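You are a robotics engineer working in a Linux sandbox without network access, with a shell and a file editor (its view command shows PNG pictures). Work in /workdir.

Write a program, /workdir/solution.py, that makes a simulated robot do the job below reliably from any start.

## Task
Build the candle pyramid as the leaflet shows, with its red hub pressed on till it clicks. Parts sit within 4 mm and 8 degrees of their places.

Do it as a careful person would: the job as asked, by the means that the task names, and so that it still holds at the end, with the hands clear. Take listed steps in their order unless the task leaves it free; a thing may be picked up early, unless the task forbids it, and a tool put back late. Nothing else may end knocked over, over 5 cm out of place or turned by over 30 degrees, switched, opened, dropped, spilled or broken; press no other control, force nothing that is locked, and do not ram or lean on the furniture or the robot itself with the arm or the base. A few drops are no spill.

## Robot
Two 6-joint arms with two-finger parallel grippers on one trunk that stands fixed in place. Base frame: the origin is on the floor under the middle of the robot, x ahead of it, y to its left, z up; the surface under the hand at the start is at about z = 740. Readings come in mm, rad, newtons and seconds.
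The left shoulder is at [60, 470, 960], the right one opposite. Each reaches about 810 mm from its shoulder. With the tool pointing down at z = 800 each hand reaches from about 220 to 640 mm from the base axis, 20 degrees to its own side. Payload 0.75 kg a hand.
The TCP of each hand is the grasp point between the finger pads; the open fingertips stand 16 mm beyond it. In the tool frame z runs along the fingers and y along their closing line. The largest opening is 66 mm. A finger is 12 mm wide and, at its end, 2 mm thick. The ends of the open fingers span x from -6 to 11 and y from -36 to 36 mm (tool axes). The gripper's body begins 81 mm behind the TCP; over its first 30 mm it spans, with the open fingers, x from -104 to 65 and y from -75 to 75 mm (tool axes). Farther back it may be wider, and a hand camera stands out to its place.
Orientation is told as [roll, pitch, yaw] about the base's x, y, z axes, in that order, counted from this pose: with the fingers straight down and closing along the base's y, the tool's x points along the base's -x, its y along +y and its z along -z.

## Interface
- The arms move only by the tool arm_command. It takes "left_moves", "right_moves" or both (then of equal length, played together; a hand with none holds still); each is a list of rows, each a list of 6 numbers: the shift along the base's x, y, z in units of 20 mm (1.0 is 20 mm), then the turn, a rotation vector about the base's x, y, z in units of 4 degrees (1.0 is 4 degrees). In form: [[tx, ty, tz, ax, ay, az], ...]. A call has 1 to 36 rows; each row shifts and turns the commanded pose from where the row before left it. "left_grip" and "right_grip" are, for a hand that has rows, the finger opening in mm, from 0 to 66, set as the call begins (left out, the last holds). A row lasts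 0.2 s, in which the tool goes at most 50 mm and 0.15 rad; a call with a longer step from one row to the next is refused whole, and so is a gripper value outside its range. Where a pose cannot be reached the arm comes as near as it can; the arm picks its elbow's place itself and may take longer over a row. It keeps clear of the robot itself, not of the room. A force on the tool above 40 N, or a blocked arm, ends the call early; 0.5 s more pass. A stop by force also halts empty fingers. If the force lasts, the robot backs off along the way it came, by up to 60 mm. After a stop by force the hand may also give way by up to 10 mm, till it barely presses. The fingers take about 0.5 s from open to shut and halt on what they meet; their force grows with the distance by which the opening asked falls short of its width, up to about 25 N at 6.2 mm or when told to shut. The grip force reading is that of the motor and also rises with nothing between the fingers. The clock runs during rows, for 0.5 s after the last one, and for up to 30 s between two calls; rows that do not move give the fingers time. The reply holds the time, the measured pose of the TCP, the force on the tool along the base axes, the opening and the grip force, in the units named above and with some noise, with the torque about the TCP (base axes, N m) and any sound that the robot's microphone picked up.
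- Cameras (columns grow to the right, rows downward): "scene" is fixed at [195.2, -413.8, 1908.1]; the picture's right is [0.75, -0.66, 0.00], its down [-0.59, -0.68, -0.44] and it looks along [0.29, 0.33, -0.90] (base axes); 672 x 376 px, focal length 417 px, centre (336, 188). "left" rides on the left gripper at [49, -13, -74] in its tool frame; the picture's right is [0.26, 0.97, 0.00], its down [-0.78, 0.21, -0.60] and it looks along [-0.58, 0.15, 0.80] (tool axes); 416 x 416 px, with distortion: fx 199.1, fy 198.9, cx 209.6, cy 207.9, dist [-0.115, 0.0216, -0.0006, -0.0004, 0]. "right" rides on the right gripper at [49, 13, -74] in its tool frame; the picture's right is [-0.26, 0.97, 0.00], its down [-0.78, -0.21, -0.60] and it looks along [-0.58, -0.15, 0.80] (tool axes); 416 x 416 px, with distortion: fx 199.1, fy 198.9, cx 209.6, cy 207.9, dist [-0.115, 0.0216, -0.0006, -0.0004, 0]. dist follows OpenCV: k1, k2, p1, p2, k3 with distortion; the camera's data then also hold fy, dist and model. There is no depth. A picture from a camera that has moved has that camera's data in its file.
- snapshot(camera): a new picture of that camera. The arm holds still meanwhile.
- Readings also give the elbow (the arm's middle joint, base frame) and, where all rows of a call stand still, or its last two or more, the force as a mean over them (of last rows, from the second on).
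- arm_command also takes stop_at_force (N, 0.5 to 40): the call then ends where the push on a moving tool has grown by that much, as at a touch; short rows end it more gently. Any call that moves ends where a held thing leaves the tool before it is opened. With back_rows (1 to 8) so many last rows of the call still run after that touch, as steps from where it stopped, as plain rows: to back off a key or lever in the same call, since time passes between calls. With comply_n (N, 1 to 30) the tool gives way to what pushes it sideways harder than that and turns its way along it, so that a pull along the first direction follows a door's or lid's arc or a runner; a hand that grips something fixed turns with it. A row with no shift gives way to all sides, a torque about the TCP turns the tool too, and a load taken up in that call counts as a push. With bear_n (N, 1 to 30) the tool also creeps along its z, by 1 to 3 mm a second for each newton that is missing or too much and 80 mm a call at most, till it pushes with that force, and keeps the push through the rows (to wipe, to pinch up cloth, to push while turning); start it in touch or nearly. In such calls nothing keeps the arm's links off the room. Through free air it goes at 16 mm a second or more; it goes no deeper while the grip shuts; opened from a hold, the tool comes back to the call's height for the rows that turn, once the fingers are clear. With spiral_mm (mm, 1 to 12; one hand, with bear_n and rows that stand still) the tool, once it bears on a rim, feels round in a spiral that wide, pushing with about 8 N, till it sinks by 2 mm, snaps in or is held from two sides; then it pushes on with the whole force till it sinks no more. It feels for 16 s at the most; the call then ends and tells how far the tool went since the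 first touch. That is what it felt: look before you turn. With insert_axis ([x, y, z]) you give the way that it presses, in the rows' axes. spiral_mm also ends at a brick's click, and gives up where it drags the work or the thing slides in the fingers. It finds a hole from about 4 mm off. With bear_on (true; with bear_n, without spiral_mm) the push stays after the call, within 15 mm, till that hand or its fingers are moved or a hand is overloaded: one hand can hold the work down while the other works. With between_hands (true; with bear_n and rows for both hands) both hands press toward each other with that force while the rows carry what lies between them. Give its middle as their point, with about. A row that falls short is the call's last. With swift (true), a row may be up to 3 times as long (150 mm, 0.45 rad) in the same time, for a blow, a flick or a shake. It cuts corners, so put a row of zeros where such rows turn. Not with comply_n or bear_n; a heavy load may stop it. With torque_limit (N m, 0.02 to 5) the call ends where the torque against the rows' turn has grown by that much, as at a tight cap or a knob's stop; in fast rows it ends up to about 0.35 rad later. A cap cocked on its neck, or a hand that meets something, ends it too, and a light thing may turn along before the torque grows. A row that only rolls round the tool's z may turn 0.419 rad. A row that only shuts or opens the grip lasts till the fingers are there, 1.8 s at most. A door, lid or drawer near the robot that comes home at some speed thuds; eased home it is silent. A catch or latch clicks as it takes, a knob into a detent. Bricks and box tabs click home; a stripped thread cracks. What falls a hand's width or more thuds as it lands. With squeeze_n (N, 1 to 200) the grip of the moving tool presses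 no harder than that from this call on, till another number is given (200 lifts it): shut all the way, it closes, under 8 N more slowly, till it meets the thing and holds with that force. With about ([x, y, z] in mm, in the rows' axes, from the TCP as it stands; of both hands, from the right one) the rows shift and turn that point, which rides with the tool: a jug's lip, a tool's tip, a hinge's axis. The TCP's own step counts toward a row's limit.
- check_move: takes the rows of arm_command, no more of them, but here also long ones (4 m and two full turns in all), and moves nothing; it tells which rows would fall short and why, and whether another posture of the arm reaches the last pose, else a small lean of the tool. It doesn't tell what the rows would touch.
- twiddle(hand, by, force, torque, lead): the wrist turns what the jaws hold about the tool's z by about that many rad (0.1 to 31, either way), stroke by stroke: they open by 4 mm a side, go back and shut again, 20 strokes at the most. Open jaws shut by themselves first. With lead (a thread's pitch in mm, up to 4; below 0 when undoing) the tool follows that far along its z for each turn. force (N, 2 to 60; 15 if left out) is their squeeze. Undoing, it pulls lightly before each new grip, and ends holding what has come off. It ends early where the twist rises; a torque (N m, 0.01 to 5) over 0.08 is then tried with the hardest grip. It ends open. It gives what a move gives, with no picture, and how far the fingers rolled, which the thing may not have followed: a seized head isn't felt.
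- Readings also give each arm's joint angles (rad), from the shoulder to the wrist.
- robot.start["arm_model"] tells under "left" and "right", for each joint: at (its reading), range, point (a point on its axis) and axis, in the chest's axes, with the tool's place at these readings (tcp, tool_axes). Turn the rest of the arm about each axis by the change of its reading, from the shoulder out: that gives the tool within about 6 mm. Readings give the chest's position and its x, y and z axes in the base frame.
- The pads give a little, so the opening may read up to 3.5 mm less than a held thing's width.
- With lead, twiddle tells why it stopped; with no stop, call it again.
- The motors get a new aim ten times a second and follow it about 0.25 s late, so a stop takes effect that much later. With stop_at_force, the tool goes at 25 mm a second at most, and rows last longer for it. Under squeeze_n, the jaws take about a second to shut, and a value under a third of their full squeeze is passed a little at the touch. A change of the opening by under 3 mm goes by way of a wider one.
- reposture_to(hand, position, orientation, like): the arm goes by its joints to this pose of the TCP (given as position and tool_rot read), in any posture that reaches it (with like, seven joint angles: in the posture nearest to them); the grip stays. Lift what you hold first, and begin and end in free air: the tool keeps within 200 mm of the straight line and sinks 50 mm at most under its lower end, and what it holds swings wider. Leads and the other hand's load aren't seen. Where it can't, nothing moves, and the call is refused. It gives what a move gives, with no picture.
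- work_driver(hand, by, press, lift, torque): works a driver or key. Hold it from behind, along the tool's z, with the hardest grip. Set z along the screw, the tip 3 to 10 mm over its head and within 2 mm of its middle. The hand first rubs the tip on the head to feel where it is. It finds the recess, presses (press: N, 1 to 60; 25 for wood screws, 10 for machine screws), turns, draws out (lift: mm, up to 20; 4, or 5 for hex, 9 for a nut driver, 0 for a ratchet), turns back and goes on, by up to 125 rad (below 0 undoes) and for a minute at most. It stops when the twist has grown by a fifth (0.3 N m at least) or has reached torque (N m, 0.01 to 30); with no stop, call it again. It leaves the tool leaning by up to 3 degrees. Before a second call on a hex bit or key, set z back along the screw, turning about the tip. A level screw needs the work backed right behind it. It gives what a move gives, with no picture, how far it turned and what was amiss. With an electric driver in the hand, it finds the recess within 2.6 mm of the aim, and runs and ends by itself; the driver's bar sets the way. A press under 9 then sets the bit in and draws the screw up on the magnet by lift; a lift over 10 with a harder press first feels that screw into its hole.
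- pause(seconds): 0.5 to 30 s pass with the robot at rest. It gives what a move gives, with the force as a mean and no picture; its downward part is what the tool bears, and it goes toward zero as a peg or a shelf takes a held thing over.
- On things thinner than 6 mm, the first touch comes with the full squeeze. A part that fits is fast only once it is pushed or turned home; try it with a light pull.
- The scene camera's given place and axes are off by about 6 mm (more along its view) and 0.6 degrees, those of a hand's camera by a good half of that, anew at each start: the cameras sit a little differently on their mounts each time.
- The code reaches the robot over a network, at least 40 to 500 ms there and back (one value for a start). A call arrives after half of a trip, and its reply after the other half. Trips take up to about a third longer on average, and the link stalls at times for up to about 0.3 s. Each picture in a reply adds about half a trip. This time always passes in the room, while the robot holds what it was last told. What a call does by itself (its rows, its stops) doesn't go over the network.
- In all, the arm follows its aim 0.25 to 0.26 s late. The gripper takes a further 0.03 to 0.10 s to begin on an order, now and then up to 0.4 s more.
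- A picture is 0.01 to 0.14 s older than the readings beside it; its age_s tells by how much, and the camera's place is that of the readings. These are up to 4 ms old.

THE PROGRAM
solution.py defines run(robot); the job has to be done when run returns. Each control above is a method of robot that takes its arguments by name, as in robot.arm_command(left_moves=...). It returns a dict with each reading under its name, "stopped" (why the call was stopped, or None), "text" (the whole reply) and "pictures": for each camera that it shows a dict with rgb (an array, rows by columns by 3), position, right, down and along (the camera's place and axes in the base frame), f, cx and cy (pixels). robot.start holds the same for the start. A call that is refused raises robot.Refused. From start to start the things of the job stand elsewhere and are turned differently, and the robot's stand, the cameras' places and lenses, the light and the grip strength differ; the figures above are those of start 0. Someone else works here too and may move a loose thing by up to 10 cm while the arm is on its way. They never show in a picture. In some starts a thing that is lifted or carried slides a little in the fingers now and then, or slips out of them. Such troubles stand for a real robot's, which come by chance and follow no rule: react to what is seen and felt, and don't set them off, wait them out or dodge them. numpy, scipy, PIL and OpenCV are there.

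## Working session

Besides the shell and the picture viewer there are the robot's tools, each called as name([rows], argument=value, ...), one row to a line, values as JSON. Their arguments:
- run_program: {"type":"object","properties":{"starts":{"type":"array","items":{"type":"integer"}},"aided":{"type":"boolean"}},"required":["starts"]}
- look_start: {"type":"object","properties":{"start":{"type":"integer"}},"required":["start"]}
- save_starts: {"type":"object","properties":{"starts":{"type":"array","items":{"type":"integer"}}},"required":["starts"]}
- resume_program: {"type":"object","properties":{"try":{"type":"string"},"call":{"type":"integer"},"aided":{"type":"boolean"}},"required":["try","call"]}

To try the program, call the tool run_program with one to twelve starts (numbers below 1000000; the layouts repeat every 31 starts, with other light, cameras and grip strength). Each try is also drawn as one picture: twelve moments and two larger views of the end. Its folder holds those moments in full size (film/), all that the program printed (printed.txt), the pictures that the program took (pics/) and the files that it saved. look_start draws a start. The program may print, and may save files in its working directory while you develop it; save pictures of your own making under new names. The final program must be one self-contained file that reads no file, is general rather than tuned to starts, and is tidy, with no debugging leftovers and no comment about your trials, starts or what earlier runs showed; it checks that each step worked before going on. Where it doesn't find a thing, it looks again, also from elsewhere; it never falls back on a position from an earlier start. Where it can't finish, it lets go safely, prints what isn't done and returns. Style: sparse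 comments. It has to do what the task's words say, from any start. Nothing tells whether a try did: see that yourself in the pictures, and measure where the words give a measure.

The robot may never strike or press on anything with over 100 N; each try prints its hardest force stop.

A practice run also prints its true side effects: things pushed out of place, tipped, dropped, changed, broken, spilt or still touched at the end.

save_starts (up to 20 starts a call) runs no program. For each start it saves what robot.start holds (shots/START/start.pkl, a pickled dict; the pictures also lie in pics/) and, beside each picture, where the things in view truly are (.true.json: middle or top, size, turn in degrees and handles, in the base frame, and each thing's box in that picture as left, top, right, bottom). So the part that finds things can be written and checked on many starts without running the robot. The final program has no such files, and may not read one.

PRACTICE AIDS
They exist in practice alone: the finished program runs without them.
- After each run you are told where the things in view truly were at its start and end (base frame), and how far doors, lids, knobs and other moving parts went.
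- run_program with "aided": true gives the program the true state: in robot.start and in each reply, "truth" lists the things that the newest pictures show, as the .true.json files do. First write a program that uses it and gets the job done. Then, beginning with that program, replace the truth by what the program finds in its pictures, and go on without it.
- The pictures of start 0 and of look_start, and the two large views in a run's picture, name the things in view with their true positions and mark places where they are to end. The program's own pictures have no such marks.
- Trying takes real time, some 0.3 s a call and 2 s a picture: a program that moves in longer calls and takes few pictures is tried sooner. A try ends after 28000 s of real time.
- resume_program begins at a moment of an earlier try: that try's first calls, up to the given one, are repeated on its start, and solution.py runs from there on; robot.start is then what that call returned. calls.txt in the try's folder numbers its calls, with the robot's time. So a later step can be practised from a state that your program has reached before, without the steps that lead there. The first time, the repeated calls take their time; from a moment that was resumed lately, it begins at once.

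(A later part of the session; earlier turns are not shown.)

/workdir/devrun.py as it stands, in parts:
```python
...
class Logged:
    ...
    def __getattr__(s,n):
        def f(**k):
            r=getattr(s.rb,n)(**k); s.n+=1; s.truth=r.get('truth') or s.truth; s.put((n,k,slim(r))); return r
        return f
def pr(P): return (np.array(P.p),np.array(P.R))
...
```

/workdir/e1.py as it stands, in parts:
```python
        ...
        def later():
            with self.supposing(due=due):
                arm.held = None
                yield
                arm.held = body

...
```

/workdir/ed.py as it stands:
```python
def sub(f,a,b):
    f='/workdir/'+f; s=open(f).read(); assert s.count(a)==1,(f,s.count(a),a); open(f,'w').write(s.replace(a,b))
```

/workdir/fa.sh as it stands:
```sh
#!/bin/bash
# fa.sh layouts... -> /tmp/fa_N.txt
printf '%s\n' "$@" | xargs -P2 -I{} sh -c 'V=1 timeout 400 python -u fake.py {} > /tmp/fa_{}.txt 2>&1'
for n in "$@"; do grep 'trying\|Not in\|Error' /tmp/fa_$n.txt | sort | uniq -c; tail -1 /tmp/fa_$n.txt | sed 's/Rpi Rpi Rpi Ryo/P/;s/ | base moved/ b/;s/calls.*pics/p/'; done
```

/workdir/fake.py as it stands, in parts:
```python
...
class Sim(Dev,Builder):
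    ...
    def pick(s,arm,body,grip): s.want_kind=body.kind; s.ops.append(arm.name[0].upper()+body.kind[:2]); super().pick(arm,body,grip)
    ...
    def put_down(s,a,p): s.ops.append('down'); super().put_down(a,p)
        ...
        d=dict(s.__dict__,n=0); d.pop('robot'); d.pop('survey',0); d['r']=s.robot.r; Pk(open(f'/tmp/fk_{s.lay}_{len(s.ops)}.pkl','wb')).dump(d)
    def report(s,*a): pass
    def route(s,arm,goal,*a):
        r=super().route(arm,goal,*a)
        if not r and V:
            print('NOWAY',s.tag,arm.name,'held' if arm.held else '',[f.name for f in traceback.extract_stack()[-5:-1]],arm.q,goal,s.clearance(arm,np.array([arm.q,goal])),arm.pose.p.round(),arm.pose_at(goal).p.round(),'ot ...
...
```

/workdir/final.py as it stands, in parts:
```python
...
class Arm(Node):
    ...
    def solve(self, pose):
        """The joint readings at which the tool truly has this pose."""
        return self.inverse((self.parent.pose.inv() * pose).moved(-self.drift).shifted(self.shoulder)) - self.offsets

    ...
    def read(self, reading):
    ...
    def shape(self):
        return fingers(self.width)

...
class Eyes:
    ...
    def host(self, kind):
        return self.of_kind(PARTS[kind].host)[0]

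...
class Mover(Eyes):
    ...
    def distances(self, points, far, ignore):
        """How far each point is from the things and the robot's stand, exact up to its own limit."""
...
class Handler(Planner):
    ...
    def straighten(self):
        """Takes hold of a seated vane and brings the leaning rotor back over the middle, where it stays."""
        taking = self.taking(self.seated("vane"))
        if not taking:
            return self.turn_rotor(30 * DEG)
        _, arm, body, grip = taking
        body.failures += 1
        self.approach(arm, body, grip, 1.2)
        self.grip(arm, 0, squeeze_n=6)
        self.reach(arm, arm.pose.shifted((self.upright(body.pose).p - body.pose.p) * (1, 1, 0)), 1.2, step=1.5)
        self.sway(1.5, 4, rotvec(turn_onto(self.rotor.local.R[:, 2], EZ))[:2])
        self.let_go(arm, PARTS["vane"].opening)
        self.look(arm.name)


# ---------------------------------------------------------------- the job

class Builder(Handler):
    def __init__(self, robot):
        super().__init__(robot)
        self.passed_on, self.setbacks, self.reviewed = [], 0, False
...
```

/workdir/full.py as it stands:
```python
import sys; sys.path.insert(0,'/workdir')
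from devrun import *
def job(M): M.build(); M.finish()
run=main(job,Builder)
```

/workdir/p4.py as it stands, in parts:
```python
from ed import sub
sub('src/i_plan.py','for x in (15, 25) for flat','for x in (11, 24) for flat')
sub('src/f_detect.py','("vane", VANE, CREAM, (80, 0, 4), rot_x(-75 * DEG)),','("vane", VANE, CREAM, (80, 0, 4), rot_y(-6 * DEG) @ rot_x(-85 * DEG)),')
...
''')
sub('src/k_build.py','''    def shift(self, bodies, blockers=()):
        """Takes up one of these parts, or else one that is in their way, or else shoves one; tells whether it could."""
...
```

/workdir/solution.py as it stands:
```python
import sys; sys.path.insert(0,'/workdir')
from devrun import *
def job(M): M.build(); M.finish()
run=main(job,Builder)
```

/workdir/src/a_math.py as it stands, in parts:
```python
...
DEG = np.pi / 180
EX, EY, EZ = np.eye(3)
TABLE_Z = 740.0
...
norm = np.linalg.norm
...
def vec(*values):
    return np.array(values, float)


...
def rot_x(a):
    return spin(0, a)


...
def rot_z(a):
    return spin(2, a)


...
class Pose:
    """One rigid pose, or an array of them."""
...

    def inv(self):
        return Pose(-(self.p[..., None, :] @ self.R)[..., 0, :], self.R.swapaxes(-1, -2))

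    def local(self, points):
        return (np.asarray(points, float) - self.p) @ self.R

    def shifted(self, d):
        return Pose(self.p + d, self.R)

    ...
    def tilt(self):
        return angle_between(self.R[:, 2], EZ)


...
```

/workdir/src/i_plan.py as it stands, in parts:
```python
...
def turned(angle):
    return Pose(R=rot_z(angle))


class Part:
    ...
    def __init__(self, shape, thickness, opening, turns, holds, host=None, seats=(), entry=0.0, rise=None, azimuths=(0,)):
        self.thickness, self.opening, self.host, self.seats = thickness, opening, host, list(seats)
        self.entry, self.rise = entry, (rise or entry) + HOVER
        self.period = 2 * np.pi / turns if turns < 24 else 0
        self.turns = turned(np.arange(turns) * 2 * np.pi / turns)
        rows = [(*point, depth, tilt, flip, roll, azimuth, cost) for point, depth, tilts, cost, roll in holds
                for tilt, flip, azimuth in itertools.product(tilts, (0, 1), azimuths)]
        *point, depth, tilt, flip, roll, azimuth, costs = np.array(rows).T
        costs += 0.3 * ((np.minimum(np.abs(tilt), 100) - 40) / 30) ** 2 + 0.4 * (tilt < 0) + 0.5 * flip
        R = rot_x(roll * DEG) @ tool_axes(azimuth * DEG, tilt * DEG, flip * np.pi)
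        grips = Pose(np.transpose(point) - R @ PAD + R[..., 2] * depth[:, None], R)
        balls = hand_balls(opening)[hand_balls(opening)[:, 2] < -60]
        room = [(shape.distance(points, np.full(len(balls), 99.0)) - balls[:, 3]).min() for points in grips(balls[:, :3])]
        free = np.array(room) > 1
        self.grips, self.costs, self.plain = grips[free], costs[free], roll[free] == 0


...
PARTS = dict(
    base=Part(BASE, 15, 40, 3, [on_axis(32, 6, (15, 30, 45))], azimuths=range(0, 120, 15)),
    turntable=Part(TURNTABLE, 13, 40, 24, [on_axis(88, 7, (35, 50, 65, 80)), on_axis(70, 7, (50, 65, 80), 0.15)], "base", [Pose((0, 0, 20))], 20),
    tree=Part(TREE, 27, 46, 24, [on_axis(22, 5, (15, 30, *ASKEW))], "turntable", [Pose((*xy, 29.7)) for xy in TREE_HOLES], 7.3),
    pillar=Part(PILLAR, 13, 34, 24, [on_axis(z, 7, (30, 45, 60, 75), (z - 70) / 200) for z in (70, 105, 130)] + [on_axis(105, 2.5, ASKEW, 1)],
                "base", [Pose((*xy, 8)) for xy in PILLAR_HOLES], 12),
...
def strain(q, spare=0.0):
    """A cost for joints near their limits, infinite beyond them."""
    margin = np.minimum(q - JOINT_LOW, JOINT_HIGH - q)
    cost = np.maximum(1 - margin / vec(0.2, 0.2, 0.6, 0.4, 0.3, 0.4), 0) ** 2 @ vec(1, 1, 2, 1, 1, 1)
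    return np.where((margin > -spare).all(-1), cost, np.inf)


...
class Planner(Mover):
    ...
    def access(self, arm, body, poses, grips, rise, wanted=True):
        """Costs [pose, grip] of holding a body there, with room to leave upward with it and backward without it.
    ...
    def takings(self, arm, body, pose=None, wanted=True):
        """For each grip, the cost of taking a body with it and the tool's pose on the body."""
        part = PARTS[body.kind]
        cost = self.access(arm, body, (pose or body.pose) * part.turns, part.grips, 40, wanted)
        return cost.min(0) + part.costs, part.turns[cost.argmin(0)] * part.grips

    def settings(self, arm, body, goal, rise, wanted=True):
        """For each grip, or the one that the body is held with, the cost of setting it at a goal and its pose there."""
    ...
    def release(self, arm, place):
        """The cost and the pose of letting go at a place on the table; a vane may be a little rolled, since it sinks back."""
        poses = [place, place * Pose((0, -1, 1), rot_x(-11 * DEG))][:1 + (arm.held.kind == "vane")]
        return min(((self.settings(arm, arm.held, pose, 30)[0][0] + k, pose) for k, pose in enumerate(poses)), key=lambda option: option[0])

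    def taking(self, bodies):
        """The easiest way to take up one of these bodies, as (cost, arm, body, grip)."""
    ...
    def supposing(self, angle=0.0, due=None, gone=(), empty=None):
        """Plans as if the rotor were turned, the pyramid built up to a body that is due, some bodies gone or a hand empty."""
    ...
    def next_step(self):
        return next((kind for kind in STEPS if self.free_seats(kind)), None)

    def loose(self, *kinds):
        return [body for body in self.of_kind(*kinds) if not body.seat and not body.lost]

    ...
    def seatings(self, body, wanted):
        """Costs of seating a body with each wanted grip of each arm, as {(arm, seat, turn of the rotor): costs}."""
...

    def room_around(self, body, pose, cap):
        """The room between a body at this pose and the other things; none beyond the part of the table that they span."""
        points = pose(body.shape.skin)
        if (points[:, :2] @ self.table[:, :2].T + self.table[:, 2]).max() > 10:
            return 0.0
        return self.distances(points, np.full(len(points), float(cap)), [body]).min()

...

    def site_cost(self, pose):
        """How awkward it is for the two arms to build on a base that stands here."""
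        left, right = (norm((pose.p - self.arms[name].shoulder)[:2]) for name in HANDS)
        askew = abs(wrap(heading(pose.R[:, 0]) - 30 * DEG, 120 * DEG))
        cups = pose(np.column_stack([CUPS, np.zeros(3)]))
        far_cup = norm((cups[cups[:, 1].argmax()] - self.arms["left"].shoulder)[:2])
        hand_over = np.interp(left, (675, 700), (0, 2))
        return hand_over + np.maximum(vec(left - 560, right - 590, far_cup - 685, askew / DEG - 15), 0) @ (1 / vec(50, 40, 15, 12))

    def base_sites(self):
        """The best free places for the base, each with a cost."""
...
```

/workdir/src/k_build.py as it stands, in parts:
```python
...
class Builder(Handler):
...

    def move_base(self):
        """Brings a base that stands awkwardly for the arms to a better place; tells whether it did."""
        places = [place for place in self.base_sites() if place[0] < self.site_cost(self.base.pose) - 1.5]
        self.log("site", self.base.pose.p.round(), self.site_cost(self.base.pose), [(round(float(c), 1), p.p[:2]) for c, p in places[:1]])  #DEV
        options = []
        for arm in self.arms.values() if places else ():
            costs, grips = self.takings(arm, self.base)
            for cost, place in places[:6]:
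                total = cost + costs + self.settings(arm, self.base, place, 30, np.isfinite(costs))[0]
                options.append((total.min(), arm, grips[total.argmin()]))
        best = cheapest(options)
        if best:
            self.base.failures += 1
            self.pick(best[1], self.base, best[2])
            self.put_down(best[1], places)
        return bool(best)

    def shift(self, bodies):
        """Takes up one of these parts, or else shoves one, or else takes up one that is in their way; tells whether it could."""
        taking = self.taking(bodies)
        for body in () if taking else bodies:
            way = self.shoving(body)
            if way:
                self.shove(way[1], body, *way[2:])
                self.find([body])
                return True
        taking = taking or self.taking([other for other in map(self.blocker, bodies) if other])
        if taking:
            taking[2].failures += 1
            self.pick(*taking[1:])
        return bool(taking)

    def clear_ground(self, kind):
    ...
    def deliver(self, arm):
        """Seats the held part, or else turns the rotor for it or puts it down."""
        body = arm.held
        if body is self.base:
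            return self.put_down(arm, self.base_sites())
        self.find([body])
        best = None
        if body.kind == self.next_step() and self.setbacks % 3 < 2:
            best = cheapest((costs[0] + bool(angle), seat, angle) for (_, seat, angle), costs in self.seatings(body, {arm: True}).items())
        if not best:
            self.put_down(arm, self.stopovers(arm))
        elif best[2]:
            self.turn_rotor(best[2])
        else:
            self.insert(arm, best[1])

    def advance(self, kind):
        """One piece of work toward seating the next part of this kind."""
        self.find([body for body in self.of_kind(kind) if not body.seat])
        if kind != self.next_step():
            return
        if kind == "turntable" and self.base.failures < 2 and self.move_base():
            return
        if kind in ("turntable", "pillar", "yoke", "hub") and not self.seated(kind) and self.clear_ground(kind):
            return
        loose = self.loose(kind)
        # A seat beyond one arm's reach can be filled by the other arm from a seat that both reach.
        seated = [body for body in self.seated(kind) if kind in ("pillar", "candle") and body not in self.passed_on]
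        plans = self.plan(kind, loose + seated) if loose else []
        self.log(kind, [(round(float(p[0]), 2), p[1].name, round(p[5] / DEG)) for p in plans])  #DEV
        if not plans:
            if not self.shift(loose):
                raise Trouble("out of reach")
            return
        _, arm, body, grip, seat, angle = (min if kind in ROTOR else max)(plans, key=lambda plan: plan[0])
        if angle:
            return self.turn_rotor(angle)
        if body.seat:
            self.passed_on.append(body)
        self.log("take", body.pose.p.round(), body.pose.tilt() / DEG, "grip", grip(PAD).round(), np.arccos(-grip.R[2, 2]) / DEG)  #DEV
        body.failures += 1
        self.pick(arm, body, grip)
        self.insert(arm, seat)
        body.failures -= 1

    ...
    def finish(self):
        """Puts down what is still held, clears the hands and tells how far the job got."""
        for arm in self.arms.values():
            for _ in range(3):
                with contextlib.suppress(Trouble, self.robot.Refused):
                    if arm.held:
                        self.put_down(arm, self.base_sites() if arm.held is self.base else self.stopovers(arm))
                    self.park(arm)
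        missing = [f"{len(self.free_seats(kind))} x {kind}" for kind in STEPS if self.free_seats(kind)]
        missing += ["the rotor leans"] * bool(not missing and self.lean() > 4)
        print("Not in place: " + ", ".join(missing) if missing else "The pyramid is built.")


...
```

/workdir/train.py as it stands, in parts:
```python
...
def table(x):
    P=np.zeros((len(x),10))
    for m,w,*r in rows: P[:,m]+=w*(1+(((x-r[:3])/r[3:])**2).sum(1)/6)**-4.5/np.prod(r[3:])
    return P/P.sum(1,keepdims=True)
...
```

```bash
cd /workdir && cat > p5.py <<'E'
from ed import sub
s=open('src/i_plan.py').read()
a=s.index('    def room_around('); b=s.index('    def site_cost(')
s=s[:a]+'''    def room_around(self, body, poses, cap):
        """The room between a body at each pose and the other things; none beyond the part of the table that they span."""
        points = poses(body.shape.skin)
        room = self.distances(points.reshape(-1, 3), np.full(points.size // 3, float(cap)), [body]).reshape(points.shape[:-1]).min(-1)
        return room * ((points[..., :2] @ self.table[:, :2].T + self.table[:, 2]).max((-2, -1)) < 10)

    def stopovers(self, arm, body, grips):
        """Free places on the table for a part, each with the costs of putting it there with these grips and seating it later."""
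        part, places, draw = PARTS[body.kind], [], np.random.default_rng(self.setbacks)
        needs = dict.fromkeys(self.arms.values(), np.full(len(part.costs), np.inf))
        with self.supposing(due=None if body.kind == self.next_step() else body, empty=arm):
            for (taker, _, _), costs in self.seatings(body, dict.fromkeys(needs, part.plain)).items():
                needs[taker] = np.minimum(needs[taker], costs + part.costs)
        rests = [rest for rest in RESTS if rest.kind == body.kind and rest.on_table]
        as_held = Pose(-EZ * (body.shape.corners @ body.pose.R[2]).min(), body.pose.R)
        for poses in ([rest.pose for rest in rests if not rest.rare], [rest.pose for rest in rests], [as_held]):
            for pose in poses:
                count = 1500 if len(part.turns.p) > 3 else 10000
                spots = Pose(draw.uniform((250, -400, TABLE_Z), (580, 560, TABLE_Z), (count, 3)), rot_z(draw.uniform(0, 2 * np.pi, count))) * pose
                spots = spots[self.distances(spots(body.shape.centre[None])[:, 0], np.full(count, 30.0), [body]) > 22]
                cost = strain(arm.solve(spots[:, None, None] * part.releases[::4, None] * grips)).min((1, 2))
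                spots, cost = spots[np.isfinite(cost)], cost[np.isfinite(cost)]
                cost += np.min([(strain(taker.solve(spots[:, None, None] * part.turns[::4, None] * part.grips[need < 20])) + need[need < 20])
                                .min((1, 2), initial=20) for taker, need in needs.items()], 0)
                cost += np.maximum(250 - norm(spots.p - self.base.pose.p, axis=1), 0) / 40 + draw.random(len(cost))
                spots = spots[np.argsort(cost)]
                for first in range(0, len(cost), 40):
                    if sum(costs.min() < 6 for costs, _ in places) > 5 or len(places) > 150:
                        break
                    places += self.rated(arm, body, grips, spots[first:first + 40], needs)
            if places:
                break
        return sorted(places, key=lambda place: place[0].min())[:10]

    def rated(self, arm, body, grips, spots, needs):
        """Those stopovers at which there is room for the part and the hand."""
        part, room = PARTS[body.kind], self.room_around(body, spots, 50)
        spots, room = spots[room > 14], room[room > 14]
        if not len(room):
            return []
        costs = self.access(arm, body, (spots[:, None] * part.releases).flat(), grips, 30).reshape(len(room), -1, len(grips.p)).min(1)
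        with self.supposing(due=body, empty=arm):
            onward = np.min([(self.access(taker, body, (spots[:, None] * part.turns).flat(), part.grips, 40, need < 20) + need)
                             .reshape(len(room), -1).min(1, initial=16) for taker, need in needs.items()], 0)
        return [(cost, spot) for cost, spot in zip(costs + (onward - room / 50)[:, None], spots) if np.isfinite(cost.min())]

'''+s[b:]
open('src/i_plan.py','w').write(s)
sub('src/i_plan.py','''        """The cost and the pose of letting go at a place on the table; a vane may be a little rolled, since it sinks back."""
        poses = [place, place * Pose((0, -1, 1), rot_x(-11 * DEG))][:1 + (arm.held.kind == "vane")]
        return min(((self.settings(arm, arm.held, pose, 30)[0][0] + k, pose) for k, pose in enumerate(poses)), key=lambda option: option[0])
''','''        """The cost and the pose of letting go at a place on the table."""
        poses = place * PARTS[arm.held.kind].releases
        cost = self.access(arm, arm.held, poses, arm.held.local.inv()[None], 30)[:, 0] + norm(poses.p - place.p, axis=1)
        return cost.min(), poses[cost.argmin()]
''')
sub('src/i_plan.py','''        self.turns = turned(np.arange(turns) * 2 * np.pi / turns)
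''','''        self.turns = turned(np.arange(turns) * 2 * np.pi / turns)
        # A vane may be let go a little rolled, since it sinks back.
        self.releases = Pose([(0, 0, 0), (0, -0.7, 0.7)], rot_x(vec(0, -11) * DEG)) if shape is VANE else self.turns
''')
sub('src/a_math.py','''    def inv(self):''','''    def flat(self):
        return Pose(self.p.reshape(-1, 3), self.R.reshape(-1, 3, 3))

    def inv(self):''')
sub('src/i_plan.py','hand_over = np.interp(left, (675, 700), (0, 2))','hand_over = np.interp(left, (675, 705), (0, 3.5))')
sub('src/k_build.py','''        if taking:
            taking[2].failures += 1
            self.pick(*taking[1:])
        return bool(taking)
''','''        if not taking:
            return False
        _, arm, body, grip = taking
        costs, grips = self.takings(arm, body, None, PARTS[body.kind].plain)
        if np.isfinite(costs.min()):
            costs, grips = costs[np.isfinite(costs)], grips[np.isfinite(costs)]
            totals = [costs + onward for onward, _ in self.stopovers(arm, body, PARTS[body.kind].turns[0] * grips)]
            grip = grips[np.min(totals or [costs], 0).argmin()]
        body.failures += 1
        self.pick(arm, body, grip)
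        return True

    def set_aside(self, arm):
        body = arm.held
        places = self.base_sites() if body is self.base else self.stopovers(arm, body, body.local.inv()[None])
        self.put_down(arm, [(np.min(cost), place) for cost, place in places])
''')
sub('src/k_build.py','PARTS[body.kind].turns[0] * grips','grips')
sub('src/k_build.py','''        if body is self.base:
            return self.put_down(arm, self.base_sites())
''','''        if body is self.base:
            return self.set_aside(arm)
''')
sub('src/k_build.py','            self.put_down(arm, self.stopovers(arm))\n','            self.set_aside(arm)\n')
sub('src/k_build.py','self.put_down(arm, self.base_sites() if arm.held is self.base else self.stopovers(arm))','self.set_aside(arm)')
sub('src/k_build.py','''    def move_base(self):
        """Brings a base that stands awkwardly for the arms to a better place; tells whether it did."""
        places = [place for place in self.base_sites() if place[0] < self.site_cost(self.base.pose) - 1.5]
''','''    def make_room(self):
        """Shifts a vane that lies where the base would stand much better; tells whether it did."""
        bar = min([self.site_cost(self.base.pose)] + [cost for cost, _ in self.base_sites()]) - 2.5
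        for body in self.loose("vane") if bar > 0 else ():
            if norm(body.pose.p - self.base.pose.p) < 280 and body.pose.tilt() > 15 * DEG and not body.failures:
                with self.supposing(gone=[body]):
                    helps = any(cost < bar for cost, _ in self.base_sites())
                if helps and self.taking([body]):
                    return self.shift([body])
        return False

    def move_base(self):
        """Brings a base that stands awkwardly for the arms to a better place; tells whether it did."""
        places = [place for place in self.base_sites() if place[0] < self.site_cost(self.base.pose) - 1.5]
''')
sub('src/k_build.py','self.base.failures < 2 and self.move_base():','self.base.failures < 2 and (self.make_room() or self.move_base()):')
sub('fake.py','''    def report(s,*a): pass''','''    def report(s,*a): pass
    def push(s,arm,seat,goal,wobble):
        h=(s.host(arm.held.kind).pose*seat).local((goal*arm.held.local).p)[2]
        return super().push(arm,seat,goal.shifted(EZ*max(-h,0)),wobble)''')
E
python p5.py && time ./fa.sh 1 7 12 13 4 17
```

```text
1 Rba down Lva down Rtu Ltr Rtr T60 Ltr P Rca Lca Lca Rhu Rva T20 Lva Lva down T60 Lva Lva down T60 Lva Lva down T60 Lva Lva down T60 Lva b 36 p 305 t 1151 cpu 88
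7 Rva down Rba down Rtu Rtr Ltr T40 Ltr P Rca Rca Lca Rhu Rva T-60 Lva Lva Lva down T-40 Lva Lva down T-80 Lva Lva down T-100 Lva b 51 p 297 t 1083 cpu 75
12 Rva down Rba down Rtu Ltr Rtr Ltr P Rca Lca Lca Rhu Lva Lva Rva T-20 Lva T100 Lva Lva down T40 Lva b 100 p 280 t 973 cpu 77
13 Rba down Rtu Rtr Rtr T40 Ltr P Rca Lca Lca Rhu Lva T-20 Lva T-80 Lva Lva down T-60 Lva Lva down T-40 Lva Lva down T-80 Lva b 37 p 293 t 1135 cpu 74
4 Rba down Rva down Rtu Rtr Rtr Ltr P Lca Rca Rca Rhu Rva Rva Rva Lva down Rva Lva down Rva Lva down Rva b 62 p 286 t 1067 cpu 74
17 Rba down Rtu Rtr Ltr Ltr P Lca Rca Lca Lca Rhu Rva T-20 Rva Lva down Lva Lva down Rva Lva down Rva T180 T40 Lva b 85 p 300 t 1110 cpu 68
real	4m1.045s
user	7m42.588s
sys	0m4.518s
```

```bash
cd /workdir && python - <<'E'
from ed import sub
sub('devrun.py','''        def f(**k):
            r=getattr''','''        def f(**k):
            if s.n>1450: raise RuntimeError('call cap')
            r=getattr''')
E
cp full.py solution.py; rm -rf src_030; cp -r src src_030; (sleep 240; nice -n 19 ./fa.sh 0 2 3 5 6 8 9 10 11 14 15 16 18 19 20 21 22 23 24 25 26 27 28 29 30 > /tmp/fa_all.txt 2>&1 &) > /dev/null 2>&1 &
sed -i 's/timeout 400/timeout 1500/' fa.sh; df -h /workdir | tail -1
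```

```text
/dev/vda        252G  6.3G   75G   8% /
```

run_program(starts=[218,221,222,224,227,228,229,234,236,240,243,246], aided=true)

```text
start 218: the program ran to its end; ended at 1725 s after 1067 calls; force stops 0; side effects: none; picture: runs/030_start218/film.png
truly, at the start (base frame, mm): pyramid base middle [501.0, -103.0, 760.0], turned -88.0 degrees; turntable middle [526.0, -612.0, 835.0], turned 169.0 degrees; little fir tree middle [426.0, 103.0, 772.0], turned -95.0 degrees; pyramid candle middle [345.0, 272.0, 782.0], turned -87.0 degrees; little fir tree middle [465.0, 467.0, 772.0], turned -122.0 degrees; pyramid candle middle [348.0, 227.0, 782.0], turned -87.0 degrees; little fir tree middle [669.0, 97.0, 772.0], turned 8.0 degrees; pyramid candle middle [350.0, 182.0, 782.0], turned -87.0 degrees; turned pillar middle [614.0, -334.0, 841.0], turned -108.0 degrees; turned pillar middle [601.0, -377.0, 841.0], turned -108.0 degrees; turned pillar middle [587.0, -420.0, 841.0], turned -108.0 degrees; three-armed yoke middle [396.0, -342.0, 745.0], turned -96.0 degrees; pyramid vane middle [423.0, 370.0, 747.0], turned -106.0 degrees; pyramid vane middle [654.0, 314.0, 747.0], turned 46.0 degrees; pyramid vane middle [558.0, 215.0, 765.0], turned 0.0 degrees; pyramid vane middle [558.0, 165.0, 765.0], turned 0.0 degrees
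truly, at the end (base frame, mm): pyramid base middle [478.0, -71.0, 760.0], turned -90.0 degrees; turntable middle [478.0, -71.0, 864.0], turned 159.0 degrees; little fir tree middle [490.0, -39.0, 821.0], turned 167.0 degrees; pyramid candle middle [399.0, -72.0, 801.0], turned -12.0 degrees; little fir tree middle [499.0, -98.0, 821.0], turned 53.0 degrees; pyramid candle middle [517.0, -3.0, 801.0], turned -47.0 degrees; little fir tree middle [444.0, -77.0, 821.0], turned 98.0 degrees; pyramid candle middle [518.0, -139.0, 801.0], turned -73.0 degrees; turned pillar middle [443.0, -133.0, 835.0], turned -58.0 degrees; turned pillar middle [548.0, -71.0, 835.0], turned -69.0 degrees; turned pillar middle [442.0, -11.0, 835.0], turned -145.0 degrees; three-armed yoke middle [469.0, -57.0, 915.0], turned 30.0 degrees; pyramid vane middle [412.0, -104.0, 982.0], turned -154.0 degrees; pyramid vane middle [544.0, -39.0, 982.0], turned 26.0 degrees; pyramid vane middle [483.0, 2.0, 982.0], turned 86.0 degrees; pyramid vane middle [417.0, -30.0, 982.0], turned 146.0 degrees

start 221: the program ran to its end; ended at 1457 s after 819 calls; force stops 0; side effects: none; picture: runs/030_start221/film.png
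truly, at the start (base frame, mm): pyramid base middle [468.0, -200.0, 760.0], turned -90.0 degrees; turntable middle [485.0, -661.0, 844.0], turned -109.0 degrees; little fir tree middle [310.0, 286.0, 772.0], turned 73.0 degrees; pyramid candle middle [299.0, 132.0, 782.0], turned -95.0 degrees; little fir tree middle [278.0, -268.0, 772.0], turned -30.0 degrees; pyramid candle middle [295.0, 87.0, 782.0], turned -95.0 degrees; little fir tree middle [400.0, -53.0, 772.0], turned 25.0 degrees; pyramid candle middle [291.0, 42.0, 782.0], turned -95.0 degrees; turned pillar middle [546.0, -362.0, 841.0], turned -85.0 degrees; turned pillar middle [550.0, -407.0, 841.0], turned -85.0 degrees; turned pillar middle [553.0, -452.0, 841.0], turned -85.0 degrees; three-armed yoke middle [376.0, -446.0, 745.0], turned 119.0 degrees; pyramid vane middle [411.0, 320.0, 747.0], turned 21.0 degrees; pyramid vane middle [686.0, 187.0, 747.0], turned 59.0 degrees; pyramid vane middle [600.0, 83.0, 747.0], turned -5.0 degrees; pyramid vane middle [385.0, 66.0, 747.0], turned 61.0 degrees
truly, at the end (base frame, mm): pyramid base middle [405.0, -179.0, 760.0], turned -78.0 degrees; turntable middle [405.0, -179.0, 864.0], turned 84.0 degrees; little fir tree middle [392.0, -148.0, 821.0], turned -171.0 degrees; pyramid candle middle [430.0, -104.0, 801.0], turned -53.0 degrees; little fir tree middle [439.0, -182.0, 821.0], turned -26.0 degrees; pyramid candle middle [458.0, -237.0, 801.0], turned -97.0 degrees; little fir tree middle [386.0, -206.0, 821.0], turned 165.0 degrees; pyramid candle middle [328.0, -196.0, 801.0], turned 158.0 degrees; turned pillar middle [384.0, -245.0, 835.0], turned -49.0 degrees; turned pillar middle [473.0, -164.0, 835.0], turned -15.0 degrees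; turned pillar middle [358.0, -127.0, 835.0], turned -109.0 degrees; three-armed yoke middle [422.0, -175.0, 915.0], turned -78.0 degrees; pyramid vane middle [350.0, -227.0, 981.0], turned -139.0 degrees; pyramid vane middle [419.0, -251.0, 981.0], turned -79.0 degrees; pyramid vane middle [461.0, -131.0, 982.0], turned 41.0 degrees; pyramid vane middle [474.0, -203.0, 982.0], turned -19.0 degrees

start 222: the program ran to its end; ended at 1436 s after 890 calls; force stops 0; side effects: none; picture: runs/030_start222/film.png
truly, at the start (base frame, mm): pyramid base middle [409.0, -133.0, 760.0], turned -88.0 degrees; turntable middle [702.0, -449.0, 844.0], turned 121.0 degrees; little fir tree middle [245.0, -181.0, 772.0], turned -114.0 degrees; pyramid candle middle [235.0, 262.0, 782.0], turned -92.0 degrees; little fir tree middle [449.0, 360.0, 772.0], turned 12.0 degrees; pyramid candle middle [233.0, 217.0, 782.0], turned -92.0 degrees; little fir tree middle [582.0, 190.0, 772.0], turned 129.0 degrees; pyramid candle middle [232.0, 172.0, 782.0], turned -92.0 degrees; turned pillar middle [488.0, -340.0, 841.0], turned -90.0 degrees; turned pillar middle [488.0, -385.0, 841.0], turned -90.0 degrees; turned pillar middle [488.0, -430.0, 841.0], turned -90.0 degrees; three-armed yoke middle [306.0, -353.0, 745.0], turned 53.0 degrees; pyramid vane middle [531.0, 349.0, 747.0], turned -80.0 degrees; pyramid vane middle [330.0, 250.0, 747.0], turned 83.0 degrees; pyramid vane middle [458.0, 165.0, 765.0], turned 0.0 degrees; pyramid vane middle [535.0, 82.0, 747.0], turned -17.0 degrees
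truly, at the end (base frame, mm): pyramid base middle [369.0, -133.0, 760.0], turned -89.0 degrees; turntable middle [369.0, -132.0, 864.0], turned -176.0 degrees; little fir tree middle [340.0, -152.0, 821.0], turned -149.0 degrees; pyramid candle middle [290.0, -133.0, 801.0], turned 13.0 degrees; little fir tree middle [366.0, -99.0, 821.0], turned -27.0 degrees; pyramid candle middle [408.0, -64.0, 801.0], turned -50.0 degrees; little fir tree middle [400.0, -147.0, 821.0], turned 70.0 degrees; pyramid candle middle [409.0, -200.0, 801.0], turned -76.0 degrees; turned pillar middle [335.0, -193.0, 835.0], turned -59.0 degrees; turned pillar middle [439.0, -132.0, 835.0], turned -29.0 degrees; turned pillar middle [333.0, -72.0, 835.0], turned -152.0 degrees; three-armed yoke middle [361.0, -118.0, 915.0], turned 31.0 degrees; pyramid vane middle [337.0, -198.0, 982.0], turned -115.0 degrees; pyramid vane middle [296.0, -138.0, 981.0], turned -175.0 degrees; pyramid vane middle [400.0, -65.0, 981.0], turned 65.0 degrees; pyramid vane middle [326.0, -71.0, 981.0], turned 125.0 degrees

start 224: the program ran to its end; ended at 2025 s after 1001 calls; force stops 0; side effects: none; picture: runs/030_start224/film.png
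truly, at the start (base frame, mm): pyramid base middle [405.0, -153.0, 760.0], turned -92.0 degrees; turntable middle [640.0, -427.0, 844.0], turned 15.0 degrees; little fir tree middle [553.0, 62.0, 772.0], turned -52.0 degrees; pyramid candle middle [228.0, 233.0, 782.0], turned -84.0 degrees; little fir tree middle [344.0, 190.0, 772.0], turned 90.0 degrees; pyramid candle middle [233.0, 188.0, 782.0], turned -84.0 degrees; little fir tree middle [257.0, -237.0, 772.0], turned -68.0 degrees; pyramid candle middle [237.0, 144.0, 782.0], turned -84.0 degrees; turned pillar middle [475.0, -309.0, 841.0], turned -90.0 degrees; turned pillar middle [474.0, -354.0, 841.0], turned -90.0 degrees; turned pillar middle [474.0, -399.0, 841.0], turned -90.0 degrees; three-armed yoke middle [289.0, -351.0, 745.0], turned -92.0 degrees; pyramid vane middle [558.0, 332.0, 747.0], turned -117.0 degrees; pyramid vane middle [458.0, 215.0, 765.0], turned 0.0 degrees; pyramid vane middle [287.0, 399.0, 747.0], turned 103.0 degrees; pyramid vane middle [458.0, 115.0, 765.0], turned 0.0 degrees
truly, at the end (base frame, mm): pyramid base middle [363.0, -128.0, 760.0], turned -89.0 degrees; turntable middle [363.0, -127.0, 864.0], turned -86.0 degrees; little fir tree middle [382.0, -156.0, 821.0], turned 118.0 degrees; little fir tree middle [329.0, -130.0, 821.0], turned 71.0 degrees; pyramid candle middle [405.0, -195.0, 801.0], turned -98.0 degrees; little fir tree middle [378.0, -97.0, 821.0], turned 106.0 degrees; pyramid candle middle [284.0, -129.0, 801.0], turned -162.0 degrees; turned pillar middle [329.0, -189.0, 835.0], turned -54.0 degrees; turned pillar middle [433.0, -127.0, 835.0], turned -52.0 degrees; turned pillar middle [327.0, -68.0, 835.0], turned -170.0 degrees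; three-armed yoke middle [355.0, -143.0, 915.0], turned 151.0 degrees; pyramid vane middle [318.0, -69.0, 981.0], turned 127.0 degrees; pyramid vane middle [406.0, -185.0, 982.0], turned -53.0 degrees; pyramid vane middle [391.0, -60.0, 982.0], turned 67.0 degrees; pyramid vane middle [290.0, -136.0, 981.0], turned -173.0 degrees; pyramid vane middle [576.0, -77.0, 751.0], turned -101.0 degrees

start 227: the program ran to its end; ended at 1603 s after 859 calls; force stops 0; side effects: none; picture: runs/030_start227/film.png
truly, at the start (base frame, mm): pyramid base middle [498.0, 12.0, 760.0], turned -85.0 degrees; turntable middle [490.0, -423.0, 835.0], turned 132.0 degrees; little fir tree middle [454.0, 251.0, 772.0], turned 147.0 degrees; pyramid candle middle [338.0, 414.0, 782.0], turned -83.0 degrees; little fir tree middle [435.0, 442.0, 772.0], turned -19.0 degrees; pyramid candle middle [343.0, 369.0, 782.0], turned -83.0 degrees; little fir tree middle [332.0, 217.0, 772.0], turned 44.0 degrees; pyramid candle middle [349.0, 325.0, 782.0], turned -83.0 degrees; turned pillar middle [577.0, -232.0, 841.0], turned -84.0 degrees; turned pillar middle [581.0, -277.0, 841.0], turned -84.0 degrees; turned pillar middle [586.0, -321.0, 841.0], turned -84.0 degrees; three-armed yoke middle [433.0, -221.0, 745.0], turned 168.0 degrees; pyramid vane middle [562.0, 425.0, 765.0], turned 0.0 degrees; pyramid vane middle [697.0, 377.0, 747.0], turned -113.0 degrees; pyramid vane middle [563.0, 325.0, 765.0], turned 0.0 degrees; pyramid vane middle [666.0, 65.0, 747.0], turned -98.0 degrees
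truly, at the end (base frame, mm): pyramid base middle [428.0, 3.0, 760.0], turned -90.0 degrees; turntable middle [428.0, 3.0, 864.0], turned 17.0 degrees; little fir tree middle [437.0, -30.0, 821.0], turned 16.0 degrees; little fir tree middle [451.0, 27.0, 821.0], turned -123.0 degrees; pyramid candle middle [467.0, 71.0, 801.0], turned -67.0 degrees; turned pillar middle [393.0, -57.0, 835.0], turned -39.0 degrees; turned pillar middle [498.0, 4.0, 835.0], turned -43.0 degrees; turned pillar middle [393.0, 64.0, 835.0], turned -102.0 degrees; three-armed yoke middle [419.0, -11.0, 915.0], turned 150.0 degrees; pyramid vane middle [443.0, 75.0, 981.0], turned 79.0 degrees; pyramid vane middle [485.0, -44.0, 981.0], turned -41.0 degrees; pyramid vane middle [499.0, 27.0, 981.0], turned 19.0 degrees; pyramid vane middle [666.0, 65.0, 747.0], turned -98.0 degrees; pyramid vane middle [360.0, -21.0, 982.0], turned -161.0 degrees; pyramid vane middle [416.0, -69.0, 982.0], turned -101.0 degrees; vane hub middle [429.0, 3.0, 969.0], turned -41.0 degrees

start 228: the program ran to its end; ended at 1960 s after 1114 calls; force stops 0; side effects: none; picture: runs/030_start228/film.png
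truly, at the start (base frame, mm): pyramid base middle [489.0, -61.0, 760.0], turned -90.0 degrees; turntable middle [676.0, -440.0, 835.0], turned -10.0 degrees; little fir tree middle [311.0, -60.0, 772.0], turned -80.0 degrees; pyramid candle middle [271.0, 323.0, 782.0], turned -90.0 degrees; little fir tree middle [642.0, 421.0, 772.0], turned -47.0 degrees; pyramid candle middle [272.0, 278.0, 782.0], turned -90.0 degrees; little fir tree middle [346.0, 127.0, 772.0], turned -46.0 degrees; pyramid candle middle [272.0, 233.0, 782.0], turned -90.0 degrees; turned pillar middle [583.0, -238.0, 841.0], turned -96.0 degrees; turned pillar middle [579.0, -283.0, 841.0], turned -96.0 degrees; turned pillar middle [574.0, -328.0, 841.0], turned -96.0 degrees; three-armed yoke middle [406.0, -321.0, 745.0], turned -130.0 degrees; pyramid vane middle [347.0, 341.0, 747.0], turned 81.0 degrees; pyramid vane middle [498.0, 460.0, 747.0], turned 174.0 degrees; pyramid vane middle [524.0, 238.0, 765.0], turned 2.0 degrees; pyramid vane middle [656.0, 45.0, 747.0], turned 69.0 degrees
truly, at the end (base frame, mm): pyramid base middle [488.0, -61.0, 760.0], turned -89.0 degrees; turntable middle [488.0, -61.0, 864.0], turned -112.0 degrees; little fir tree middle [515.0, -40.0, 821.0], turned 69.0 degrees; pyramid candle middle [527.0, 7.0, 801.0], turned -64.0 degrees; little fir tree middle [457.0, -49.0, 821.0], turned 39.0 degrees; pyramid candle middle [528.0, -130.0, 801.0], turned 94.0 degrees; little fir tree middle [493.0, -95.0, 821.0], turned 163.0 degrees; pyramid candle middle [410.0, -62.0, 801.0], turned 10.0 degrees; turned pillar middle [454.0, -122.0, 835.0], turned -45.0 degrees; turned pillar middle [453.0, -1.0, 835.0], turned -159.0 degrees; turned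 pillar middle [559.0, -60.0, 835.0], turned -68.0 degrees; three-armed yoke middle [481.0, -76.0, 915.0], turned 151.0 degrees; pyramid vane middle [548.0, -104.0, 981.0], turned -36.0 degrees; pyramid vane middle [556.0, -31.0, 981.0], turned 24.0 degrees; pyramid vane middle [497.0, 12.0, 981.0], turned 84.0 degrees; pyramid vane middle [422.0, -91.0, 982.0], turned -156.0 degrees

start 229: the program ran to its end; ended at 1834 s after 934 calls; force stops 0; side effects: none; picture: runs/030_start229/film.png
truly, at the start (base frame, mm): pyramid base middle [528.0, -118.0, 760.0], turned -95.0 degrees; turntable middle [642.0, -442.0, 844.0], turned 83.0 degrees; little fir tree middle [381.0, 153.0, 772.0], turned -112.0 degrees; pyramid candle middle [315.0, 309.0, 782.0], turned -89.0 degrees; little fir tree middle [625.0, 90.0, 772.0], turned -45.0 degrees; pyramid candle middle [316.0, 264.0, 782.0], turned -89.0 degrees; little fir tree middle [351.0, 27.0, 772.0], turned -139.0 degrees; pyramid candle middle [317.0, 219.0, 782.0], turned -89.0 degrees; turned pillar middle [538.0, -290.0, 841.0], turned -90.0 degrees; turned pillar middle [538.0, -335.0, 841.0], turned -90.0 degrees; turned pillar middle [538.0, -380.0, 841.0], turned -90.0 degrees; three-armed yoke middle [337.0, -330.0, 745.0], turned 85.0 degrees; pyramid vane middle [594.0, 329.0, 747.0], turned 36.0 degrees; pyramid vane middle [448.0, 399.0, 747.0], turned 8.0 degrees; pyramid vane middle [503.0, 213.0, 765.0], turned -1.0 degrees; pyramid vane middle [502.0, 163.0, 765.0], turned -1.0 degrees
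truly, at the end (base frame, mm): pyramid base middle [430.0, -77.0, 760.0], turned -88.0 degrees; turntable middle [430.0, -78.0, 864.0], turned -8.0 degrees; little fir tree middle [461.0, -65.0, 821.0], turned -4.0 degrees; pyramid candle middle [351.0, -79.0, 801.0], turned -10.0 degrees; little fir tree middle [425.0, -111.0, 821.0], turned 102.0 degrees; pyramid candle middle [467.0, -7.0, 801.0], turned -65.0 degrees; little fir tree middle [403.0, -57.0, 821.0], turned -173.0 degrees; pyramid candle middle [472.0, -144.0, 801.0], turned -72.0 degrees; turned pillar middle [397.0, -139.0, 835.0], turned -46.0 degrees; turned pillar middle [500.0, -75.0, 835.0], turned -64.0 degrees; turned pillar middle [393.0, -18.0, 835.0], turned -157.0 degrees; three-armed yoke middle [421.0, -63.0, 915.0], turned 32.0 degrees; pyramid vane middle [445.0, -150.0, 981.0], turned -79.0 degrees; pyramid vane middle [500.0, -102.0, 981.0], turned -19.0 degrees; pyramid vane middle [376.0, -127.0, 981.0], turned -139.0 degrees; pyramid vane middle [361.0, -55.0, 982.0], turned 161.0 degrees

start 234: the program ran to its end; ended at 2425 s after 1319 calls; force stops 1, the hardest at 40 N; side effects: py vane0 is still touched; py vane2 is still touched; py pillar1 does not stay where it was left; py vane2 does not stay where it was left; picture: runs/030_start234/film.png
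truly, at the start (base frame, mm): pyramid base middle [571.0, -88.0, 760.0], turned 1.0 degrees; turntable middle [433.0, -465.0, 844.0], turned 5.0 degrees; little fir tree middle [333.0, 359.0, 772.0], turned 88.0 degrees; pyramid candle middle [289.0, 350.0, 782.0], turned -90.0 degrees; little fir tree middle [268.0, 6.0, 772.0], turned -176.0 degrees; pyramid candle middle [289.0, 305.0, 782.0], turned -90.0 degrees; little fir tree middle [389.0, 282.0, 772.0], turned 90.0 degrees; pyramid candle middle [289.0, 260.0, 782.0], turned -90.0 degrees; turned pillar middle [568.0, -298.0, 841.0], turned -98.0 degrees; turned pillar middle [562.0, -342.0, 841.0], turned -98.0 degrees; turned pillar middle [556.0, -387.0, 841.0], turned -98.0 degrees; three-armed yoke middle [317.0, -310.0, 745.0], turned -89.0 degrees; pyramid vane middle [441.0, 435.0, 747.0], turned -130.0 degrees; pyramid vane middle [638.0, 101.0, 747.0], turned 72.0 degrees; pyramid vane middle [373.0, 25.0, 747.0], turned 79.0 degrees; pyramid vane middle [561.0, 169.0, 747.0], turned 67.0 degrees
truly, at the end (base frame, mm): pyramid base middle [313.0, -137.0, 763.0], turned 9.0 degrees; turntable middle [306.0, -138.0, 867.0], turned -177.0 degrees; pyramid candle middle [326.0, -214.0, 806.0], turned 75.0 degrees; little fir tree middle [341.0, -51.0, 771.0], turned 89.0 degrees; pyramid candle middle [240.0, -108.0, 805.0], turned -24.0 degrees; turned pillar middle [406.0, -148.0, 837.0], turned -38.0 degrees; turned pillar middle [311.0, -56.0, 836.0], turned -156.0 degrees; three-armed yoke middle [292.0, -151.0, 887.0], turned 133.0 degrees; pyramid vane middle [179.0, -245.0, 1030.0], turned -121.0 degrees; pyramid vane middle [638.0, 101.0, 747.0], turned 72.0 degrees; pyramid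 vane middle [309.0, -212.0, 985.0], turned -80.0 degrees; pyramid vane middle [561.0, 169.0, 747.0], turned 67.0 degrees; pyramid vane middle [661.0, 267.0, 747.0], turned 121.0 degrees; pyramid vane middle [208.0, -175.0, 744.0], turned 149.0 degrees; vane hub middle [298.0, -140.0, 972.0], turned -85.0 degrees; pillar block middle [555.0, -397.0, 753.0], turned -98.0 degrees

start 236: the program ran to its end; ended at 1614 s after 859 calls; force stops 0; side effects: none; picture: runs/030_start236/film.png
truly, at the start (base frame, mm): pyramid base middle [342.0, -96.0, 760.0], turned -89.0 degrees; turntable middle [579.0, -471.0, 844.0], turned 5.0 degrees; little fir tree middle [482.0, 432.0, 772.0], turned 88.0 degrees; pyramid candle middle [232.0, 322.0, 782.0], turned -89.0 degrees; little fir tree middle [619.0, 130.0, 772.0], turned 125.0 degrees; pyramid candle middle [233.0, 277.0, 782.0], turned -89.0 degrees; little fir tree middle [299.0, 87.0, 772.0], turned -92.0 degrees; pyramid candle middle [234.0, 232.0, 782.0], turned -89.0 degrees; turned pillar middle [438.0, -290.0, 841.0], turned -90.0 degrees; turned pillar middle [438.0, -335.0, 841.0], turned -90.0 degrees; turned pillar middle [438.0, -380.0, 841.0], turned -90.0 degrees; three-armed yoke middle [288.0, -306.0, 745.0], turned -31.0 degrees; pyramid vane middle [399.0, 323.0, 765.0], turned -1.0 degrees; pyramid vane middle [399.0, 273.0, 765.0], turned -1.0 degrees; pyramid vane middle [399.0, 223.0, 765.0], turned -1.0 degrees; pyramid vane middle [292.0, 435.0, 747.0], turned 60.0 degrees
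truly, at the end (base frame, mm): pyramid base middle [340.0, -97.0, 760.0], turned -88.0 degrees; turntable middle [340.0, -96.0, 864.0], turned 43.0 degrees; little fir tree middle [350.0, -64.0, 821.0], turned 40.0 degrees; pyramid candle middle [382.0, -164.0, 801.0], turned 136.0 degrees; little fir tree middle [307.0, -104.0, 821.0], turned 144.0 degrees; pyramid candle middle [261.0, -100.0, 801.0], turned 31.0 degrees; little fir tree middle [363.0, -121.0, 821.0], turned 4.0 degrees; pyramid candle middle [377.0, -27.0, 801.0], turned -48.0 degrees; turned pillar middle [308.0, -159.0, 835.0], turned -54.0 degrees; turned pillar middle [410.0, -94.0, 835.0], turned -54.0 degrees; turned pillar middle [303.0, -37.0, 835.0], turned -162.0 degrees; three-armed yoke middle [357.0, -97.0, 915.0], turned -88.0 degrees; pyramid vane middle [404.0, -60.0, 982.0], turned 29.0 degrees; pyramid vane middle [403.0, -133.0, 982.0], turned -31.0 degrees; pyramid vane middle [339.0, -170.0, 982.0], turned -91.0 degrees; pyramid vane middle [340.0, -23.0, 981.0], turned 89.0 degrees

start 240: the program ran to its end; ended at 1332 s after 828 calls; force stops 0; side effects: none; picture: runs/030_start240/film.png
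truly, at the start (base frame, mm): pyramid base middle [376.0, 3.0, 760.0], turned -91.0 degrees; turntable middle [590.0, -82.0, 844.0], turned 117.0 degrees; little fir tree middle [387.0, 404.0, 772.0], turned -76.0 degrees; pyramid candle middle [269.0, 417.0, 782.0], turned -84.0 degrees; little fir tree middle [383.0, 148.0, 772.0], turned -141.0 degrees; pyramid candle middle [274.0, 373.0, 782.0], turned -84.0 degrees; little fir tree middle [518.0, 23.0, 772.0], turned -45.0 degrees; pyramid candle middle [279.0, 328.0, 782.0], turned -84.0 degrees; turned pillar middle [569.0, -217.0, 841.0], turned -99.0 degrees; turned pillar middle [562.0, -261.0, 841.0], turned -99.0 degrees; turned pillar middle [554.0, -306.0, 841.0], turned -99.0 degrees; three-armed yoke middle [340.0, -215.0, 745.0], turned -95.0 degrees; pyramid vane middle [489.0, 448.0, 759.0], turned -150.0 degrees; pyramid vane middle [406.0, 267.0, 747.0], turned -94.0 degrees; pyramid vane middle [516.0, 297.0, 765.0], turned 1.0 degrees; pyramid vane middle [622.0, 176.0, 747.0], turned -23.0 degrees
truly, at the end (base frame, mm): pyramid base middle [377.0, 3.0, 760.0], turned -91.0 degrees; turntable middle [376.0, 3.0, 864.0], turned 165.0 degrees; little fir tree middle [343.0, -6.0, 821.0], turned -169.0 degrees; pyramid candle middle [416.0, -66.0, 801.0], turned 117.0 degrees; little fir tree middle [385.0, 36.0, 821.0], turned -132.0 degrees; pyramid candle middle [298.0, 4.0, 801.0], turned 7.0 degrees; little fir tree middle [401.0, -21.0, 821.0], turned -19.0 degrees; pyramid candle middle [417.0, 71.0, 801.0], turned -64.0 degrees; turned pillar middle [341.0, -57.0, 835.0], turned -53.0 degrees; turned pillar middle [343.0, 64.0, 835.0], turned -133.0 degrees; turned pillar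 middle [447.0, 2.0, 835.0], turned -63.0 degrees; three-armed yoke middle [369.0, 18.0, 915.0], turned 29.0 degrees; pyramid vane middle [355.0, 73.0, 982.0], turned 107.0 degrees; pyramid vane middle [426.0, 56.0, 981.0], turned 47.0 degrees; pyramid vane middle [399.0, -67.0, 981.0], turned -73.0 degrees; pyramid vane middle [448.0, -13.0, 981.0], turned -13.0 degrees

start 243: the program ran to its end; ended at 1226 s after 800 calls; force stops 0; side effects: none; picture: runs/030_start243/film.png
truly, at the start (base frame, mm): pyramid base middle [428.0, 14.0, 760.0], turned -87.0 degrees; turntable middle [639.0, -467.0, 835.0], turned -130.0 degrees; little fir tree middle [346.0, 164.0, 772.0], turned -125.0 degrees; pyramid candle middle [244.0, 447.0, 782.0], turned -82.0 degrees; little fir tree middle [249.0, 20.0, 772.0], turned -112.0 degrees; pyramid candle middle [250.0, 402.0, 782.0], turned -82.0 degrees; little fir tree middle [261.0, -56.0, 772.0], turned -110.0 degrees; pyramid candle middle [257.0, 358.0, 782.0], turned -82.0 degrees; turned pillar middle [573.0, -199.0, 841.0], turned -99.0 degrees; turned pillar middle [565.0, -244.0, 841.0], turned -99.0 degrees; turned pillar middle [558.0, -288.0, 841.0], turned -99.0 degrees; three-armed yoke middle [297.0, -197.0, 745.0], turned -167.0 degrees; pyramid vane middle [538.0, 442.0, 747.0], turned 170.0 degrees; pyramid vane middle [652.0, 368.0, 747.0], turned 154.0 degrees; pyramid vane middle [597.0, 240.0, 747.0], turned 20.0 degrees; pyramid vane middle [458.0, 265.0, 765.0], turned 0.0 degrees
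truly, at the end (base frame, mm): pyramid base middle [428.0, 14.0, 760.0], turned -87.0 degrees; turntable middle [429.0, 14.0, 864.0], turned 54.0 degrees; little fir tree middle [432.0, 48.0, 821.0], turned -165.0 degrees; pyramid candle middle [464.0, 84.0, 801.0], turned 76.0 degrees; little fir tree middle [398.0, 0.0, 821.0], turned -10.0 degrees; pyramid candle middle [349.0, 9.0, 801.0], turned -176.0 degrees; little fir tree middle [456.0, -6.0, 821.0], turned -68.0 degrees; pyramid candle middle [472.0, -52.0, 801.0], turned -96.0 degrees; turned pillar middle [397.0, -49.0, 835.0], turned -54.0 degrees; turned pillar middle [390.0, 72.0, 835.0], turned -142.0 degrees; turned pillar middle [498.0, 18.0, 835.0], turned -62.0 degrees; three-armed yoke middle [420.0, -1.0, 915.0], turned 153.0 degrees; pyramid vane middle [363.0, -18.0, 982.0], turned -154.0 degrees; pyramid vane middle [368.0, 55.0, 981.0], turned 146.0 degrees; pyramid vane middle [434.0, 87.0, 981.0], turned 86.0 degrees; pyramid vane middle [423.0, -59.0, 982.0], turned -94.0 degrees

start 246: the program ran to its end; ended at 2095 s after 1109 calls; force stops 0; side effects: none; picture: runs/030_start246/film.png
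truly, at the start (base frame, mm): pyramid base middle [479.0, -108.0, 760.0], turned -95.0 degrees; turntable middle [629.0, -308.0, 844.0], turned 84.0 degrees; little fir tree middle [280.0, 73.0, 772.0], turned 43.0 degrees; pyramid candle middle [306.0, 358.0, 782.0], turned -91.0 degrees; little fir tree middle [376.0, 130.0, 772.0], turned -128.0 degrees; pyramid candle middle [305.0, 313.0, 782.0], turned -91.0 degrees; little fir tree middle [359.0, 35.0, 772.0], turned 119.0 degrees; pyramid candle middle [304.0, 268.0, 782.0], turned -91.0 degrees; turned pillar middle [522.0, -273.0, 841.0], turned -99.0 degrees; turned pillar middle [516.0, -317.0, 841.0], turned -99.0 degrees; turned pillar middle [509.0, -362.0, 841.0], turned -99.0 degrees; three-armed yoke middle [335.0, -338.0, 745.0], turned -99.0 degrees; pyramid vane middle [508.0, 421.0, 747.0], turned 162.0 degrees; pyramid vane middle [508.0, 265.0, 765.0], turned 0.0 degrees; pyramid vane middle [626.0, 317.0, 747.0], turned -76.0 degrees; pyramid vane middle [521.0, 173.0, 747.0], turned 74.0 degrees
truly, at the end (base frame, mm): pyramid base middle [354.0, -107.0, 760.0], turned -88.0 degrees; turntable middle [354.0, -107.0, 864.0], turned -174.0 degrees; little fir tree middle [351.0, -73.0, 821.0], turned 123.0 degrees; pyramid candle middle [396.0, -174.0, 801.0], turned 95.0 degrees; little fir tree middle [327.0, -127.0, 821.0], turned -61.0 degrees; pyramid candle middle [275.0, -109.0, 801.0], turned -1.0 degrees; little fir tree middle [385.0, -121.0, 821.0], turned -81.0 degrees; pyramid candle middle [392.0, -37.0, 801.0], turned -65.0 degrees; turned pillar middle [321.0, -168.0, 835.0], turned -74.0 degrees; turned pillar middle [424.0, -104.0, 835.0], turned -48.0 degrees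; turned pillar middle [317.0, -47.0, 835.0], turned -173.0 degrees; three-armed yoke middle [345.0, -92.0, 915.0], turned 32.0 degrees; pyramid vane middle [382.0, -175.0, 981.0], turned -68.0 degrees; pyramid vane middle [309.0, -164.0, 982.0], turned -128.0 degrees; pyramid vane middle [327.0, -39.0, 982.0], turned 112.0 degrees; pyramid vane middle [400.0, -49.0, 981.0], turned 52.0 degrees
```

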